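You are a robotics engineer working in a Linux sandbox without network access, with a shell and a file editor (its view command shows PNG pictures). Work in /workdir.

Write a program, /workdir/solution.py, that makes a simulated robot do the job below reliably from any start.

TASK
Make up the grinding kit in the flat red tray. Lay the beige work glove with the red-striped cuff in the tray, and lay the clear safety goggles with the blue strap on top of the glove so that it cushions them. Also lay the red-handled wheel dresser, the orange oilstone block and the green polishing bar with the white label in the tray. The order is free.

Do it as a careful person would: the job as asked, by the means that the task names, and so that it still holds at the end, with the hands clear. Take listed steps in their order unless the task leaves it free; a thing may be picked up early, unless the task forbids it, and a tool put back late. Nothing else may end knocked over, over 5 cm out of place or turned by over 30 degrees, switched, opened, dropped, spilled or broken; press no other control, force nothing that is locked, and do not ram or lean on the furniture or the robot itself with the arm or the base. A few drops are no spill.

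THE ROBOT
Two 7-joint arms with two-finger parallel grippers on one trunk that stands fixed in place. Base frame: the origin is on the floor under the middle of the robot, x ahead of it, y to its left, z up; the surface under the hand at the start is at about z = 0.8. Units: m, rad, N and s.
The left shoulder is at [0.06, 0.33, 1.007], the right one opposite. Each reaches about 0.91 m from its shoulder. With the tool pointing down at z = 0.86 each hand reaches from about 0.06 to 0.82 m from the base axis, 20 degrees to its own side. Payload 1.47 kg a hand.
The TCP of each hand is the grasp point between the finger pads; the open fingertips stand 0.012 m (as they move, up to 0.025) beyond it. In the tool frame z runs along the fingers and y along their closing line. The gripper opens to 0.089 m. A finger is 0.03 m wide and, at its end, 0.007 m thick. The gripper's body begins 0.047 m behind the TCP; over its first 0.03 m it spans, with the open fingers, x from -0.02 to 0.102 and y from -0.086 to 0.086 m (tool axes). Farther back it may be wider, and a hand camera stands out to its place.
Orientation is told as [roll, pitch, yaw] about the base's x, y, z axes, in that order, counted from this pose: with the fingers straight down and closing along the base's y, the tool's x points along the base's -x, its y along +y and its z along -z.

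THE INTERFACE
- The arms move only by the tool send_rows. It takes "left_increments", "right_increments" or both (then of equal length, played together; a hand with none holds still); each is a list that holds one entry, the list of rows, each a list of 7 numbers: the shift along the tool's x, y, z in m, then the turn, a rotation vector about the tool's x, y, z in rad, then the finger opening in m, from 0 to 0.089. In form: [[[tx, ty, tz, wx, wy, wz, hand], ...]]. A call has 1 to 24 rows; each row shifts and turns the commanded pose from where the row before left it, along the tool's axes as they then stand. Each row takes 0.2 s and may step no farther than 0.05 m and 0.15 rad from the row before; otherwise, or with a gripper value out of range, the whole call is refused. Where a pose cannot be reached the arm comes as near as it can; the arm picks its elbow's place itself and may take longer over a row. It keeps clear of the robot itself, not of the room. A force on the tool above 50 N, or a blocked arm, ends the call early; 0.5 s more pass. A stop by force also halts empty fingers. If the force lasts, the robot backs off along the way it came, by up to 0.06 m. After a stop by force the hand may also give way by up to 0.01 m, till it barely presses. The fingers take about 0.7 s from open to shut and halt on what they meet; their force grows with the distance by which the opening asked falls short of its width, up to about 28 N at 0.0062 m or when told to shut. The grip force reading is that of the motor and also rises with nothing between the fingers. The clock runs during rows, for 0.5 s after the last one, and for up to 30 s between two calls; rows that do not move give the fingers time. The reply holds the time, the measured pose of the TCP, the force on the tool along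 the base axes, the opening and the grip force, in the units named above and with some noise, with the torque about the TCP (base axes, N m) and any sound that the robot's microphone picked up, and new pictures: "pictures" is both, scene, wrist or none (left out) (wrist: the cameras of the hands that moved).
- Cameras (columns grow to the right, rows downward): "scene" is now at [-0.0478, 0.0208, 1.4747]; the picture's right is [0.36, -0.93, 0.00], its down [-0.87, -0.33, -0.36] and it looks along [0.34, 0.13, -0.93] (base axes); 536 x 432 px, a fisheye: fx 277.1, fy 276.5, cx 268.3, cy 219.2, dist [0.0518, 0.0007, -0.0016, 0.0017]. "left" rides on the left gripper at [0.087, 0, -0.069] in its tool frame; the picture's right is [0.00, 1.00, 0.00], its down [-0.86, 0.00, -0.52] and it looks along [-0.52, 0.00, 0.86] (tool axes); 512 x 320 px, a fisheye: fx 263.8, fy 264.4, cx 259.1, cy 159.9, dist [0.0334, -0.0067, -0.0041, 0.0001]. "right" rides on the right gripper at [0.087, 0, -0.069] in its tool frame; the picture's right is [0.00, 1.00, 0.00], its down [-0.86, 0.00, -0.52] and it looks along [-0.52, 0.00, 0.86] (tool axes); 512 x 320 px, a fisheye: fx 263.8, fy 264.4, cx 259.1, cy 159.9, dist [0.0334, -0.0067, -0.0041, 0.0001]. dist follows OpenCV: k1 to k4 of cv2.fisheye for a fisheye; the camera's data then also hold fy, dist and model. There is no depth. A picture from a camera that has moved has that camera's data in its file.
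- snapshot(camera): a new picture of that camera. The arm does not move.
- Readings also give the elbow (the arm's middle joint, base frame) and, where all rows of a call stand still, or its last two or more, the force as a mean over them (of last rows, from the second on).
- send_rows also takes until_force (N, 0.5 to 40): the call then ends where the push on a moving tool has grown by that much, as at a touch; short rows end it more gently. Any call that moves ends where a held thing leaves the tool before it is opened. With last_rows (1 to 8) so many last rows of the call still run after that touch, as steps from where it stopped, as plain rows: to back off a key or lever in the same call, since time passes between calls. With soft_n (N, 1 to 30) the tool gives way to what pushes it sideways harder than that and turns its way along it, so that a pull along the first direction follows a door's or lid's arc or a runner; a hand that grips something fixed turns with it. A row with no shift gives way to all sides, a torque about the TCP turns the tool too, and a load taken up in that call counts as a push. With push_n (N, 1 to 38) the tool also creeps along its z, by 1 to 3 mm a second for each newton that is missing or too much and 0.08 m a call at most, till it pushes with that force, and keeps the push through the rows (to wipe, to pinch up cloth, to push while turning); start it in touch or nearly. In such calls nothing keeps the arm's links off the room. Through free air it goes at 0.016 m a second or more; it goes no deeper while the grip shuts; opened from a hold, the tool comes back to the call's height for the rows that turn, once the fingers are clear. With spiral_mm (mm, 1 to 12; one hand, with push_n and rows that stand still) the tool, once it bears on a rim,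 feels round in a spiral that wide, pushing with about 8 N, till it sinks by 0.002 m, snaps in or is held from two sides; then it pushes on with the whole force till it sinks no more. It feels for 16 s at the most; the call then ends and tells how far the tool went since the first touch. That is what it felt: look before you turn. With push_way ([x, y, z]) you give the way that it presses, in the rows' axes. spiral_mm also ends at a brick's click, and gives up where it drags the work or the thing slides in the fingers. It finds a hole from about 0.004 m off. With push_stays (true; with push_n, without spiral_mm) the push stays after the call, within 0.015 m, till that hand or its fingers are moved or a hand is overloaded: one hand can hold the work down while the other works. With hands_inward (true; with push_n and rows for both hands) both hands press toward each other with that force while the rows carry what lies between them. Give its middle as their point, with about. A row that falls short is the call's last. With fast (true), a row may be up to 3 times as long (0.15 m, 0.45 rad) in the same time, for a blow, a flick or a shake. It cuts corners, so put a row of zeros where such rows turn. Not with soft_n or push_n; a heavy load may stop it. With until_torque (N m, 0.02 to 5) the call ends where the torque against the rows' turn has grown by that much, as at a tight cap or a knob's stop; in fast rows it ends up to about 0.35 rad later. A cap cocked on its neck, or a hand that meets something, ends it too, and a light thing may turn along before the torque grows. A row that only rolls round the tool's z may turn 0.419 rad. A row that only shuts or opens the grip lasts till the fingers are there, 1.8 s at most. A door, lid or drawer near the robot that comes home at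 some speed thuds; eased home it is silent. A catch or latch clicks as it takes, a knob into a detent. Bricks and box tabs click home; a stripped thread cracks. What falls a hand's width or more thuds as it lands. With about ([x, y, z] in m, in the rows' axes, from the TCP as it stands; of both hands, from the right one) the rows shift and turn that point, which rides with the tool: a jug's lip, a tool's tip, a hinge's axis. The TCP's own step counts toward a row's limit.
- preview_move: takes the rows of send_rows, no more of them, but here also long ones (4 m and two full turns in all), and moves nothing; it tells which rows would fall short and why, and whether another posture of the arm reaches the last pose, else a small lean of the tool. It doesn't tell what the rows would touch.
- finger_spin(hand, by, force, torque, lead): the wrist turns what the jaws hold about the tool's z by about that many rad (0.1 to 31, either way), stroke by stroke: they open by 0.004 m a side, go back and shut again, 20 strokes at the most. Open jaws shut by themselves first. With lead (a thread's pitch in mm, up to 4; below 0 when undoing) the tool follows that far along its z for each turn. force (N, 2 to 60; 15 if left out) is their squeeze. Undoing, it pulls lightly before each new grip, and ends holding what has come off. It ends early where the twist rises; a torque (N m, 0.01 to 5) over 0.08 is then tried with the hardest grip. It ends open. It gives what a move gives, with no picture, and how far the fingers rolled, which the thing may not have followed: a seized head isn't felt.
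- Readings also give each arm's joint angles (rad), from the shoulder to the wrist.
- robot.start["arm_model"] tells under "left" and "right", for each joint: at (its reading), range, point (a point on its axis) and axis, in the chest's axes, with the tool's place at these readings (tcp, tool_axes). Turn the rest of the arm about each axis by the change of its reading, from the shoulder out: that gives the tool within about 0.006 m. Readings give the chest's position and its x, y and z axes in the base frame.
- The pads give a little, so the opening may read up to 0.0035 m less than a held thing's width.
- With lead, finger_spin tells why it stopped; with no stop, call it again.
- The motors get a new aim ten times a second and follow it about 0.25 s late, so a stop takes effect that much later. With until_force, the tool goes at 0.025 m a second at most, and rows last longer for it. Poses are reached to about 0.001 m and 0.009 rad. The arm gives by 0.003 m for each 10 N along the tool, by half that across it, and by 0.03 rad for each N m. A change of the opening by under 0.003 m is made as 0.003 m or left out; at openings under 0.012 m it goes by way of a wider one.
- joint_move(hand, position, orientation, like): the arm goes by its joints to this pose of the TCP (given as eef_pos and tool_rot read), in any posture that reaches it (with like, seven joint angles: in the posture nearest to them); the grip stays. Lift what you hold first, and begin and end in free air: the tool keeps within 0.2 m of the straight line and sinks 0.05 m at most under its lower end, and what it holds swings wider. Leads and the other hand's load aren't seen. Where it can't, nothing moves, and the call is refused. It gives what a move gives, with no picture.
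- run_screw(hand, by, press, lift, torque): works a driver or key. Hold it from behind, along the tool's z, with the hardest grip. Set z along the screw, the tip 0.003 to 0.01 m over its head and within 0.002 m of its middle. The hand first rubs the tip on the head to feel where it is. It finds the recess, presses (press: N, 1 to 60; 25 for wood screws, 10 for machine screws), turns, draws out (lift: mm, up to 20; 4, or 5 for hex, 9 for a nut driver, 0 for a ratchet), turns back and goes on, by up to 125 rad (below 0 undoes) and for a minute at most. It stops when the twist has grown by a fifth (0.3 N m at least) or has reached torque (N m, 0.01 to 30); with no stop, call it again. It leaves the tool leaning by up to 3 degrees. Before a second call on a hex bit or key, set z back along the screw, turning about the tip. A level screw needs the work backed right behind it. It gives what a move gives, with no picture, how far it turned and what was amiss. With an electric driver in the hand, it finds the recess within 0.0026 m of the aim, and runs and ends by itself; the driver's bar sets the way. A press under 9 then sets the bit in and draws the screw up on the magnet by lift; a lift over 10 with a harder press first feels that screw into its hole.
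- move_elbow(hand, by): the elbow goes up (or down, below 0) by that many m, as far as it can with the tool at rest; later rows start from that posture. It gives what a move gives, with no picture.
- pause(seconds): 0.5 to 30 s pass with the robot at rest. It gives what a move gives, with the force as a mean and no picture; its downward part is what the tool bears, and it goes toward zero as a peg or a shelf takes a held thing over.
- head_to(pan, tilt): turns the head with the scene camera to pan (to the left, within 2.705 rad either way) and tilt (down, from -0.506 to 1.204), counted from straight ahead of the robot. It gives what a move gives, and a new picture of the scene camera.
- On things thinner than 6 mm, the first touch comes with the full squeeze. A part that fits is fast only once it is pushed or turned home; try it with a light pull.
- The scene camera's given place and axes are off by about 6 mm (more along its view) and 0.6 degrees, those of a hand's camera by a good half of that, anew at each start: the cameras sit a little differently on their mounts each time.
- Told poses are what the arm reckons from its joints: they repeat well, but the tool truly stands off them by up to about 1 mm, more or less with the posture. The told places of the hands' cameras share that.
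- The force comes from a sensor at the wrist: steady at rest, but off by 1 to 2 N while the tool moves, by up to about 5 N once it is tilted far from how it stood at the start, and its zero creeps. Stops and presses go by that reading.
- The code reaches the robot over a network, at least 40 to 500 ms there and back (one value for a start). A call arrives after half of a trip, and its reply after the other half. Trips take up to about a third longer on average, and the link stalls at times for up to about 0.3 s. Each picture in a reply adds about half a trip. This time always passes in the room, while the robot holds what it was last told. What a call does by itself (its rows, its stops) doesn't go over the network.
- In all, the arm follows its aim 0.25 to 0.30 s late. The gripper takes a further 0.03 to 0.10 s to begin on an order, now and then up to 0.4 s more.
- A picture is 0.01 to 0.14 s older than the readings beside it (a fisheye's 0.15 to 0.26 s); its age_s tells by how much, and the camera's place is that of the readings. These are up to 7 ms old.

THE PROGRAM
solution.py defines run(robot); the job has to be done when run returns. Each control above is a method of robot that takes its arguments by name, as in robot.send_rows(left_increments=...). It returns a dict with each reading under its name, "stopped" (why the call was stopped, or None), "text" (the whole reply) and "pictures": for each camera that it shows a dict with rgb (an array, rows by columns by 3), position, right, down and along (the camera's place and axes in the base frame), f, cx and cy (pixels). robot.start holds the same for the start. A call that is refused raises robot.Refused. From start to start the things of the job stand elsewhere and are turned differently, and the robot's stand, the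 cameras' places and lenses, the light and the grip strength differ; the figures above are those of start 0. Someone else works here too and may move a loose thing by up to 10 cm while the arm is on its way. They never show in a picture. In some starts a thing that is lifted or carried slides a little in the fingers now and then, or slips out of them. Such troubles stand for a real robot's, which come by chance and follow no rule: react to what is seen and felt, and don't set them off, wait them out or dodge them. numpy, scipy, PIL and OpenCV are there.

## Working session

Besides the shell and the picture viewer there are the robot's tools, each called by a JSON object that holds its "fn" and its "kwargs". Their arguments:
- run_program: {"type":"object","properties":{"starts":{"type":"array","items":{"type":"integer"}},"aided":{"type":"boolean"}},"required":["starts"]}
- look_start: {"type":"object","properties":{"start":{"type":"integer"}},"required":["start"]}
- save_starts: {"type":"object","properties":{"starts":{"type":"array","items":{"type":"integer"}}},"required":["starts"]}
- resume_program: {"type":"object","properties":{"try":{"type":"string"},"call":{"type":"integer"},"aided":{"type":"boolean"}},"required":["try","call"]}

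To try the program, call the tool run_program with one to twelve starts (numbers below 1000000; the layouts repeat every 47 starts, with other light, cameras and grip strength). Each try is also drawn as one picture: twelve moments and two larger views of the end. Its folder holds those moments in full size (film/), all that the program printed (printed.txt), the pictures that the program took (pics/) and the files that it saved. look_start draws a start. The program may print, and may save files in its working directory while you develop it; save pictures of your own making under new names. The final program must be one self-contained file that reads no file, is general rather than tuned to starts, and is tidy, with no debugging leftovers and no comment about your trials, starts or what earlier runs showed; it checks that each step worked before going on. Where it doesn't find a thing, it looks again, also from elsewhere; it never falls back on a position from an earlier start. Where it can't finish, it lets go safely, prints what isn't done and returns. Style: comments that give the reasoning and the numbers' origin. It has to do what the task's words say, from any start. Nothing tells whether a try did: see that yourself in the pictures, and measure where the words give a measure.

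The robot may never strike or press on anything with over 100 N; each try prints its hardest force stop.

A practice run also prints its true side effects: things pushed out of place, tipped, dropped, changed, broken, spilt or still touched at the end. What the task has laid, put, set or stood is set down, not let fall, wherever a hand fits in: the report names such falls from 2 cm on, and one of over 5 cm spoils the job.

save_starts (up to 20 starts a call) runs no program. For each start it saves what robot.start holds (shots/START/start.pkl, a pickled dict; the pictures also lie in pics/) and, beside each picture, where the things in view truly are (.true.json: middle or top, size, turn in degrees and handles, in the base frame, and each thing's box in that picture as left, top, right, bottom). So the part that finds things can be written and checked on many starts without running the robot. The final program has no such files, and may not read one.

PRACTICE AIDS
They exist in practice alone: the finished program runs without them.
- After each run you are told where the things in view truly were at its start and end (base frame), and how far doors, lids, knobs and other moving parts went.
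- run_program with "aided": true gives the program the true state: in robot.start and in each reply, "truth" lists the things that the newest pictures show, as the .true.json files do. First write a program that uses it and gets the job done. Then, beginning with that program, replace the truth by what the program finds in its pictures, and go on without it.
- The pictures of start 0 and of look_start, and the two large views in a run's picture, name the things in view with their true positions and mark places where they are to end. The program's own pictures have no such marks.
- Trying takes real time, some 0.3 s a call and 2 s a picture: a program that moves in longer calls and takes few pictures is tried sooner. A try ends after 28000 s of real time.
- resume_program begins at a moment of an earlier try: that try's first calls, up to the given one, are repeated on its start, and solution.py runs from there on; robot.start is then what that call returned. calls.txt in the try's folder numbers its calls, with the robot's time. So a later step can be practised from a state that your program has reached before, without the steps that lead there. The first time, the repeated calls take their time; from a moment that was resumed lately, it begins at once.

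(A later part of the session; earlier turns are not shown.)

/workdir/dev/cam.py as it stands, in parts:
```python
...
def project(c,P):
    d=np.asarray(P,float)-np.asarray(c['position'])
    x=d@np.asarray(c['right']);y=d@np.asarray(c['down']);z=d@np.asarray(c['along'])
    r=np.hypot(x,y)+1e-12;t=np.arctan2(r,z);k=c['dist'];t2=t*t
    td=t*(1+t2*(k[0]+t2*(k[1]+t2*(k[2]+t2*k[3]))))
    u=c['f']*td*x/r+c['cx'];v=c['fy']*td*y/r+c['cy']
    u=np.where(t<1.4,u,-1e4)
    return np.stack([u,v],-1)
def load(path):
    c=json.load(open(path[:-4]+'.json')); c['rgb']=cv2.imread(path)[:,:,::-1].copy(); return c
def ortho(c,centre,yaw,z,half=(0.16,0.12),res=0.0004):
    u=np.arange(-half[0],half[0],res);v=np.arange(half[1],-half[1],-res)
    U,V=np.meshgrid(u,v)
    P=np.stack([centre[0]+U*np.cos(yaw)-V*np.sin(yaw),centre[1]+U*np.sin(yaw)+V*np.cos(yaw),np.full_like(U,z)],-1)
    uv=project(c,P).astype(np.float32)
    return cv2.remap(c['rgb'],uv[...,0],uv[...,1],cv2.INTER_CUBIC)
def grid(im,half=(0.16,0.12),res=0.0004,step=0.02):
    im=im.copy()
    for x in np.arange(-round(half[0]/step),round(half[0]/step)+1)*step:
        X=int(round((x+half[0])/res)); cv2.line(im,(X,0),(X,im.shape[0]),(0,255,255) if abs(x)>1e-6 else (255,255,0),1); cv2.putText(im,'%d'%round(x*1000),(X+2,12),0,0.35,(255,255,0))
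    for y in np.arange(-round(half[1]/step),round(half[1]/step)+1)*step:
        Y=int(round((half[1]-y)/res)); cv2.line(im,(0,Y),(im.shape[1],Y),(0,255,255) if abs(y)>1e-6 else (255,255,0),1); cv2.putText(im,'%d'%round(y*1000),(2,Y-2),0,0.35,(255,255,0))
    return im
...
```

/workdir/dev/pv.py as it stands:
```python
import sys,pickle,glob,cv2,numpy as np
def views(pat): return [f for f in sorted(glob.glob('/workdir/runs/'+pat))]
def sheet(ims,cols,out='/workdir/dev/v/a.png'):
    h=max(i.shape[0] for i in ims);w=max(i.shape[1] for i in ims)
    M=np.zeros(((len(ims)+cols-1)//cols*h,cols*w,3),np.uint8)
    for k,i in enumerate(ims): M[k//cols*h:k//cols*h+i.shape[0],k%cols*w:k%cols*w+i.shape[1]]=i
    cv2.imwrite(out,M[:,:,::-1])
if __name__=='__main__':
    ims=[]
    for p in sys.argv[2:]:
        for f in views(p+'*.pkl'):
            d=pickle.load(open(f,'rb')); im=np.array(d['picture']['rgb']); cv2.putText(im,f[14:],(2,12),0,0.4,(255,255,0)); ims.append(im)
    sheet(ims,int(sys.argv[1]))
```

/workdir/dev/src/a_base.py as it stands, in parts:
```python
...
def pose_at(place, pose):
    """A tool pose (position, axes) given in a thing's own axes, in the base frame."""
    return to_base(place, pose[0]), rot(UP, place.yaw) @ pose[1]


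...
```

View /workdir/dev/v/a.png

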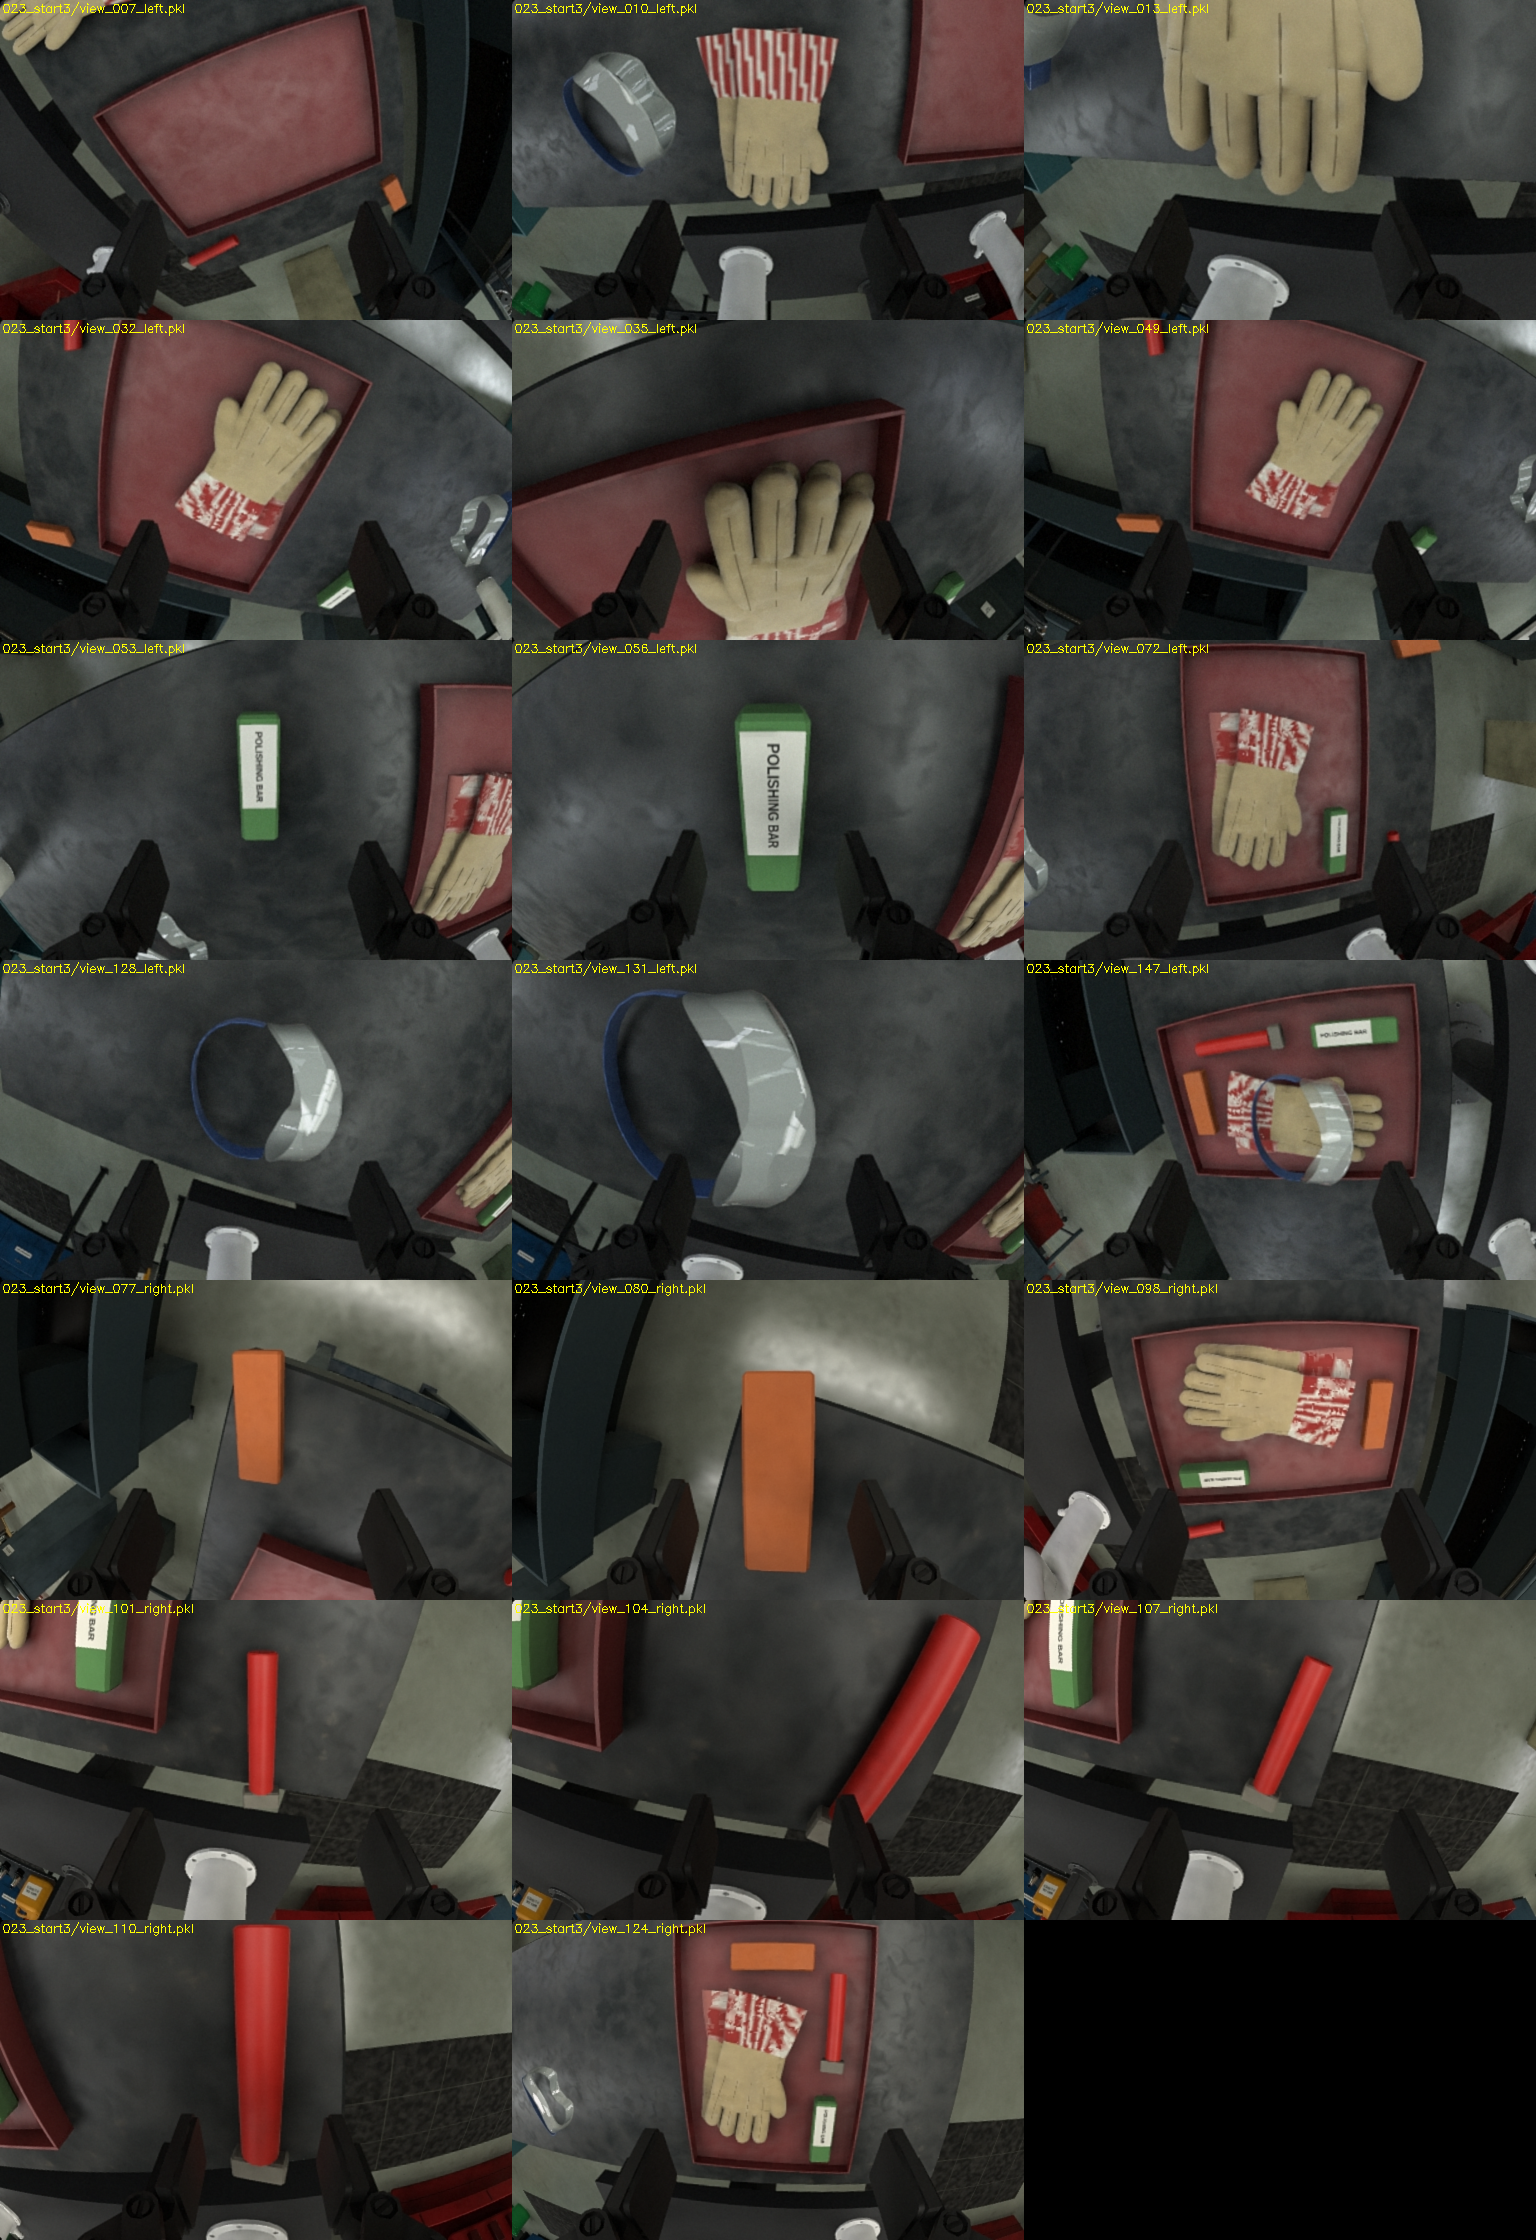

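```bash
mkdir -p /workdir/dev && cd /workdir && cat > dev/data.py <<'E'
import pickle,glob,json,numpy as np,sys
sys.path.insert(0,'/workdir/dev')
from cam import project
NM={'red tray':'tray','work gloves':'glove','safety goggles':'goggles','polishing bar':'bar','oilstone':'stone','wheel dresser':'dresser','spindle oil aerosol can':'can'}
def views(pat='*',shots=False):
    out=[]
    for f in sorted(glob.glob('/workdir/runs/%s/view_*.pkl'%pat)):
        d=pickle.load(open(f,'rb')); d['file']=f[14:-4]; d['run']=f.split('/')[3]; out.append(d)
    if shots:
        for s in range(20):
            st=pickle.load(open('/workdir/shots/%d/start.pkl'%s,'rb'))
            for c,p in st['pictures'].items():
                T={NM[t['name']]:t for t in json.load(open('/workdir/shots/%d/pics/000_%s.true.json'%(s,c)))['things'] if t['name'] in NM}
                out.append(dict(picture=p,camera=c,width=st.get(c+'_width'),truth=T,places={},where='start',readings=st,file='shots/%d/%s'%(s,c),run='shots%d'%s))
    return out
def own(t,pts):
    a=np.radians(t['yaw']);c,s=np.cos(a),np.sin(a);p=np.asarray(pts,float)
    return np.stack([t['centre'][0]+c*p[:,0]-s*p[:,1],t['centre'][1]+s*p[:,0]+c*p[:,1],t['foot_top_z'][0]+p[:,2]],1)
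E
cat > dev/col.py <<'E'
from data import *
import matplotlib; matplotlib.use('Agg'); import matplotlib.pyplot as plt
import cv2
g=lambda us,vs,z:[(u,v,z) for u in us for v in vs]
L=np.linspace
P={'tray':('tray',g(L(-.19,.19,6),L(-.13,.13,4),0.002),'m'),'rim':('tray',g(L(-.19,.19,4),[-.144,.144],0.014),'purple'),
'palm':('glove',g(L(-.03,.08,4),L(-.03,.04,3),0.022),'y'),'cuff':('glove',g(L(-.11,-.07,3),L(-.02,.04,4),0.022),'pink'),
'stone':('stone',g(L(-.04,.04,4),[0],0.02),'orange'),'dresser':('dresser',g(L(-.05,.03,4),[0],0.02),'r'),'head':('dresser',g([.066],[-.008,.008],0.022),'c'),
'bar':('bar',g([-.052,-.04,.04,.052],[0],0.03),'g'),'frame':('goggles',g(L(-.04,.04,4),[-.055],0.07),'gray'),'strap':('goggles',g(L(-.02,.02,3),[.075],0.038),'b'),'can':('can',[(0,0,z) for z in (.05,.1,.15)],'k'),
'bench':('tray',g([-.25,.25],[-.19,.19],0),'brown')}
if __name__=='__main__':
  D={k:[] for k in P}
  for d in views():
    p=d['picture']; im=cv2.GaussianBlur(np.array(p['rgb']).astype(np.float32),(0,0),0.8)
    for k,(n,pts,c) in P.items():
        if n not in d['truth'] or d['truth'][n]['tilt']>5: continue
        if k in('tray','rim') and 'glove' in d['truth'] and np.hypot(*(np.array(d['truth']['glove']['centre'])-d['truth']['tray']['centre'])[:2])<0.15: continue
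        uv=project(p,own(d['truth'][n],pts)).round().astype(int)
        for u,v in uv:
            if 5<u<im.shape[1]-5 and 5<v<(200 if d['camera']!='scene' else 300): D[k].append(im[v,u])
  f,ax=plt.subplots(1,3,figsize=(20,9))
  for k,v in D.items():
    v=np.array(v)+4; x=np.log(v[:,0]/v[:,1]); y=np.log(v[:,2]/v[:,1]); b=v.max(1)
    ax[0].plot(x,y,'.',ms=2,color=P[k][2],label=k); ax[1].plot(x,b,'.',ms=2,color=P[k][2]); ax[2].plot(y,b,'.',ms=2,color=P[k][2])
    print(k,len(v),*[np.percentile(a,[5,25,50,75,95]).round(2) for a in (x,y,b)])
  ax[0].legend(markerscale=8); [a.grid() for a in ax]; plt.tight_layout(); plt.savefig('/workdir/dev/v/a.png',dpi=80)
E
cd dev && python3 col.py
```

```text
Traceback (most recent call last):
  File "/workdir/dev/col.py", line 2, in <module>
    import matplotlib; matplotlib.use('Agg'); import matplotlib.pyplot as plt
    ^^^^^^^^^^^^^^^^^
ModuleNotFoundError: No module named 'matplotlib'
```

```bash
cd /workdir/dev && python3 - <<'E'
s=open('col.py').read()
s=s.replace("import matplotlib; matplotlib.use('Agg'); import matplotlib.pyplot as plt\n","from PIL import ImageColor\n")
i=s.index("  f,ax=plt")
s=s[:i]+'''  C={'m':'magenta','y':'gold','r':'red','c':'cyan','g':'green','b':'blue','k':'black'}
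  A=np.full((1100,1200,3),255,np.uint8)
  for t in np.arange(-1.5,2.6,.25):
    X=int((t+1.25)*340); cv2.line(A,(X,0),(X,1100),(220,220,220)); cv2.putText(A,'%.2f'%t,(X,12),0,.35,(0,0,0))
    Y=int(400-t*300)
    if Y<750: cv2.line(A,(0,Y),(1200,Y),(220,220,220)); cv2.putText(A,'%.2f'%t,(0,Y),0,.35,(0,0,0))
  for t in range(0,260,50): Y=int(1090-t*1.3); cv2.line(A,(0,Y),(1200,Y),(220,220,220)); cv2.putText(A,str(t),(0,Y),0,.35,(0,0,0))
  for k,v in D.items():
    v=np.array(v)+4; x=np.log(v[:,0]/v[:,1]); y=np.log(v[:,2]/v[:,1]); b=v.max(1); col=ImageColor.getrgb(C.get(P[k][2],P[k][2]))
    for a,c,e in zip(x,y,b): cv2.circle(A,(int((a+1.25)*340),int(400-c*300)),1,col,-1); cv2.circle(A,(int((a+1.25)*340),int(1090-e*1.3)),1,col,-1)
    print(k,len(v),*[np.percentile(a,[5,25,50,75,95]).round(2) for a in (x,y,b)])
  cv2.imwrite('v/a.png',A[:,:,::-1])
'''
open('col.py','w').write(s)
E
python3 col.py
```

```text
tray 1699 [0.37 0.48 0.56 0.63 0.73] [-0.08 -0.05 -0.04 -0.03 -0.  ] [ 65.61 103.01 117.15 131.25 150.36]
rim 528 [0.35 0.49 0.57 0.66 0.84] [-0.08 -0.05 -0.04 -0.02  0.01] [ 50.87  71.81  85.37  96.02 111.24]
palm 2248 [0.04 0.07 0.08 0.11 0.13] [-0.31 -0.28 -0.26 -0.23 -0.13] [135.22 170.26 188.2  200.66 238.35]
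cuff 1982 [0.11 0.22 0.31 0.41 0.77] [-0.12 -0.09 -0.08 -0.06 -0.05] [148.18 176.42 200.14 222.2  249.  ]
stone 361 [0.5  0.53 0.55 0.57 0.59] [-0.55 -0.52 -0.5  -0.47 -0.42] [152.02 177.32 193.4  203.94 219.39]
dresser 304 [0.85 0.98 1.04 1.12 1.25] [-0.16 -0.12 -0.11 -0.08 -0.05] [117.36 168.91 189.3  200.99 211.76]
head 125 [-0.01  0.02  0.06  0.07  0.27] [-0.15 -0.14 -0.12 -0.1  -0.07] [ 73.3   85.12 114.41 136.88 157.01]
bar 626 [-0.4  -0.33 -0.11 -0.01  0.02] [-0.5  -0.44 -0.18 -0.06  0.  ] [105.9  143.22 185.66 213.56 252.77]
frame 461 [-0.06 -0.05 -0.02 -0.    0.01] [-0.09 -0.06 -0.04 -0.03 -0.01] [120.23 149.23 166.99 217.87 244.96]
strap 466 [-0.2  -0.15 -0.12 -0.05 -0.  ] [-0.13 -0.08 -0.03  0.01  0.18] [ 42.55  47.45  52.24  65.6  109.74]
can 63 [-0.01 -0.    0.    0.01  0.09] [-0.16 -0.11 -0.1  -0.1  -0.07] [133.28 177.38 192.8  202.29 212.89]
bench 294 [-0.19 -0.07 -0.04 -0.01  0.02] [-0.16 -0.06 -0.04 -0.02  0.  ] [27.97 48.22 56.95 67.46 92.39]
```

View /workdir/dev/v/a.png

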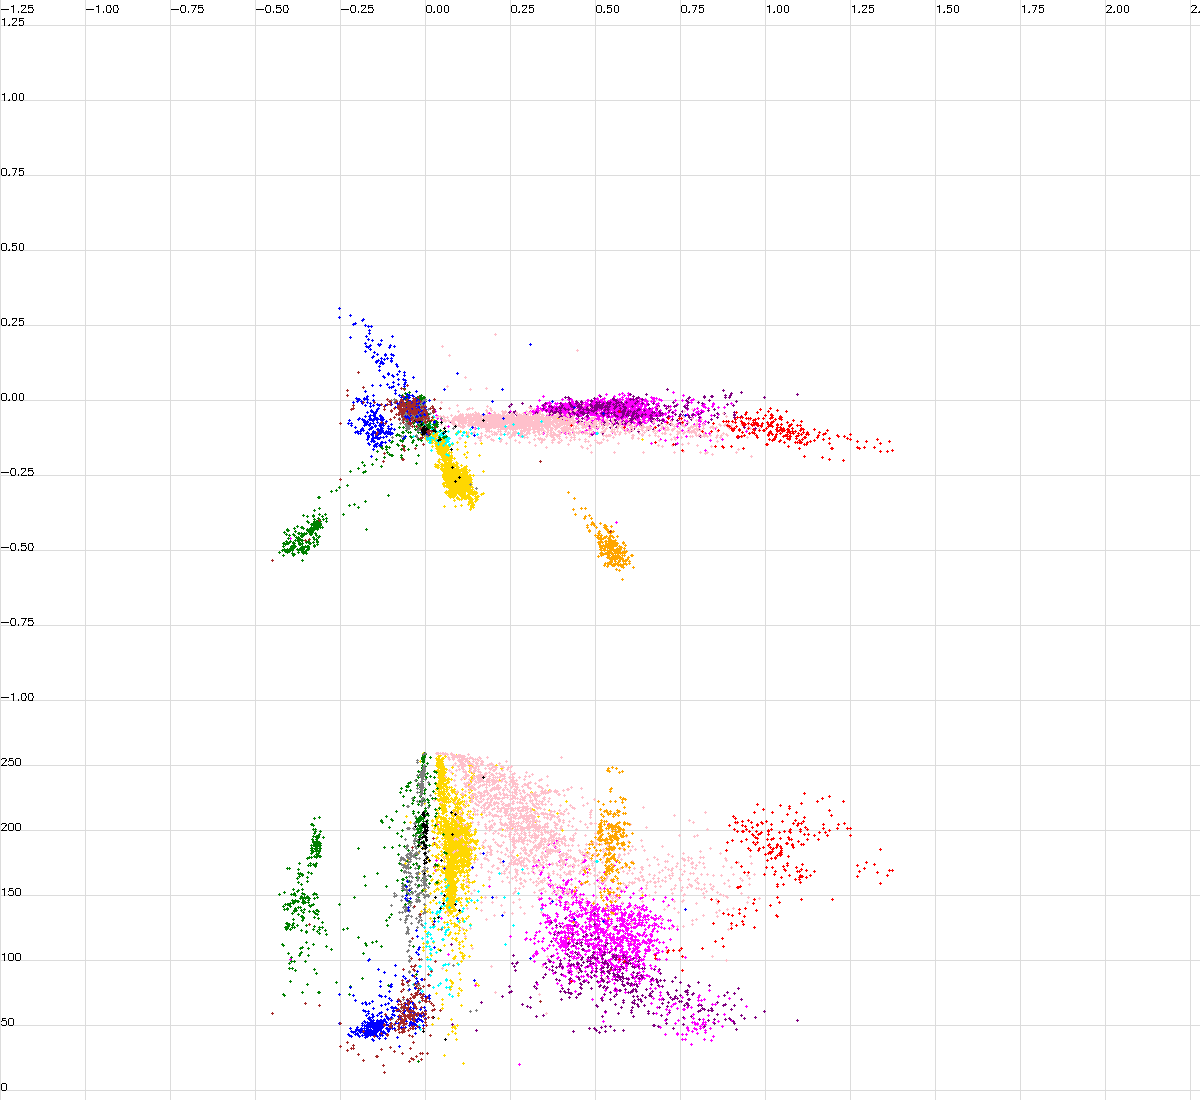

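```bash
cd /workdir/dev && cat > t3.py <<'E'
from data import *
from pv import sheet
import cv2
name=sys.argv[1]; R=float(sys.argv[2]); n=int(sys.argv[3]); dmax=float(sys.argv[4])
ims=[];rows=[]
for d in views(shots=True):
    if name not in d['truth'] or d['camera']=='scene': continue
    t=d['truth'][name];p=d['picture']; c=np.array(t['centre']); uv=project(p,c); dist=np.linalg.norm(c-p['position'])
    if dist>dmax or not(40<uv[0]<470 and 40<uv[1]<230) or t['tilt']>5: continue
    a=np.radians(t['yaw']); v=np.array(p['position'])-c; o=np.array([v[0]*np.cos(a)+v[1]*np.sin(a),-v[0]*np.sin(a)+v[1]*np.cos(a),v[2]])
    r=R/dist*264; M=np.array([[r/150,0,uv[0]-r],[0,r/150,uv[1]-r]])
    im=cv2.warpAffine(np.array(p['rgb']),M,(300,300),flags=cv2.INTER_CUBIC|cv2.WARP_INVERSE_MAP)
    cv2.putText(im,d['file'],(2,12),0,0.4,(255,255,0)); cv2.putText(im,str(o.round(2)),(2,295),0,0.4,(255,255,0))
    rows.append((np.arctan2(o[1],o[0]),dist,im))
rows.sort(key=lambda r:r[0]); print(len(rows))
sheet([rows[int(i)][2] for i in np.linspace(0,len(rows)-1,min(n,len(rows)))],5)
E
python3 t3.py goggles 0.12 25 0.42
```

```text
38
```

View /workdir/dev/v/a.png

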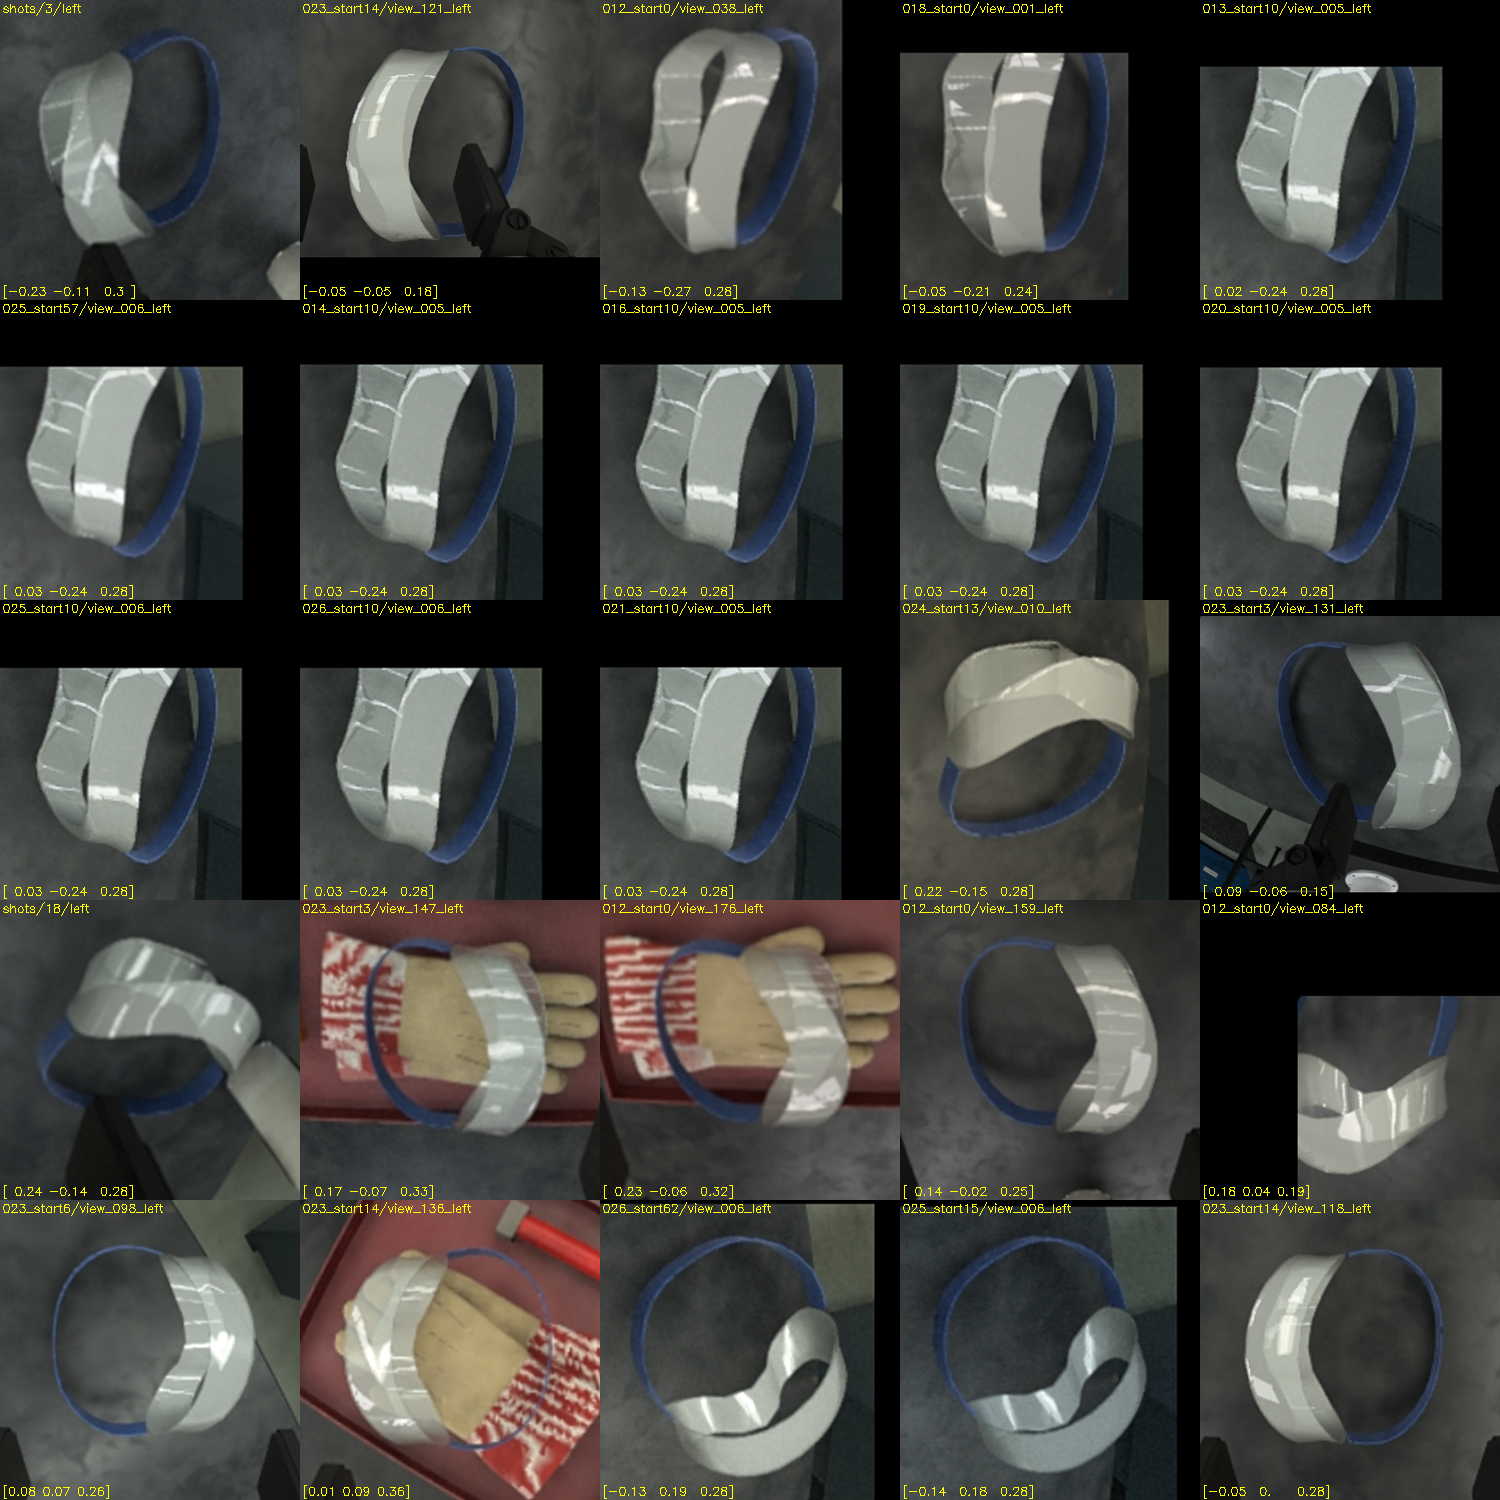

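```bash
cd /workdir/dev && cat > t4.py <<'E'
from data import *
from cam import ortho,grid
from pv import sheet
import cv2
rows=[];seen=set()
for d in views():
    if 'glove' not in d['truth'] or d['camera']=='scene' or 'inspect' not in d['where']: continue
    t=d['truth']['glove'];p=d['picture']; c=np.array(t['centre']); uv=project(p,c); dist=np.linalg.norm(c-p['position'])
    if dist>0.4 or not(200<uv[0]<320 and 80<uv[1]<200) or t['tilt']>5 or d['run'][4:] in seen: continue
    seen.add(d['run'][4:])
    im=ortho(p,c,np.radians(t['yaw']),0.815,half=(0.16,0.11),res=0.0008)
    cv2.putText(im,d['file'],(2,12),0,0.4,(255,255,0)); rows.append(im)
print(len(rows)); sheet(rows,4)
E
python3 t4.py
```

```text
23
```

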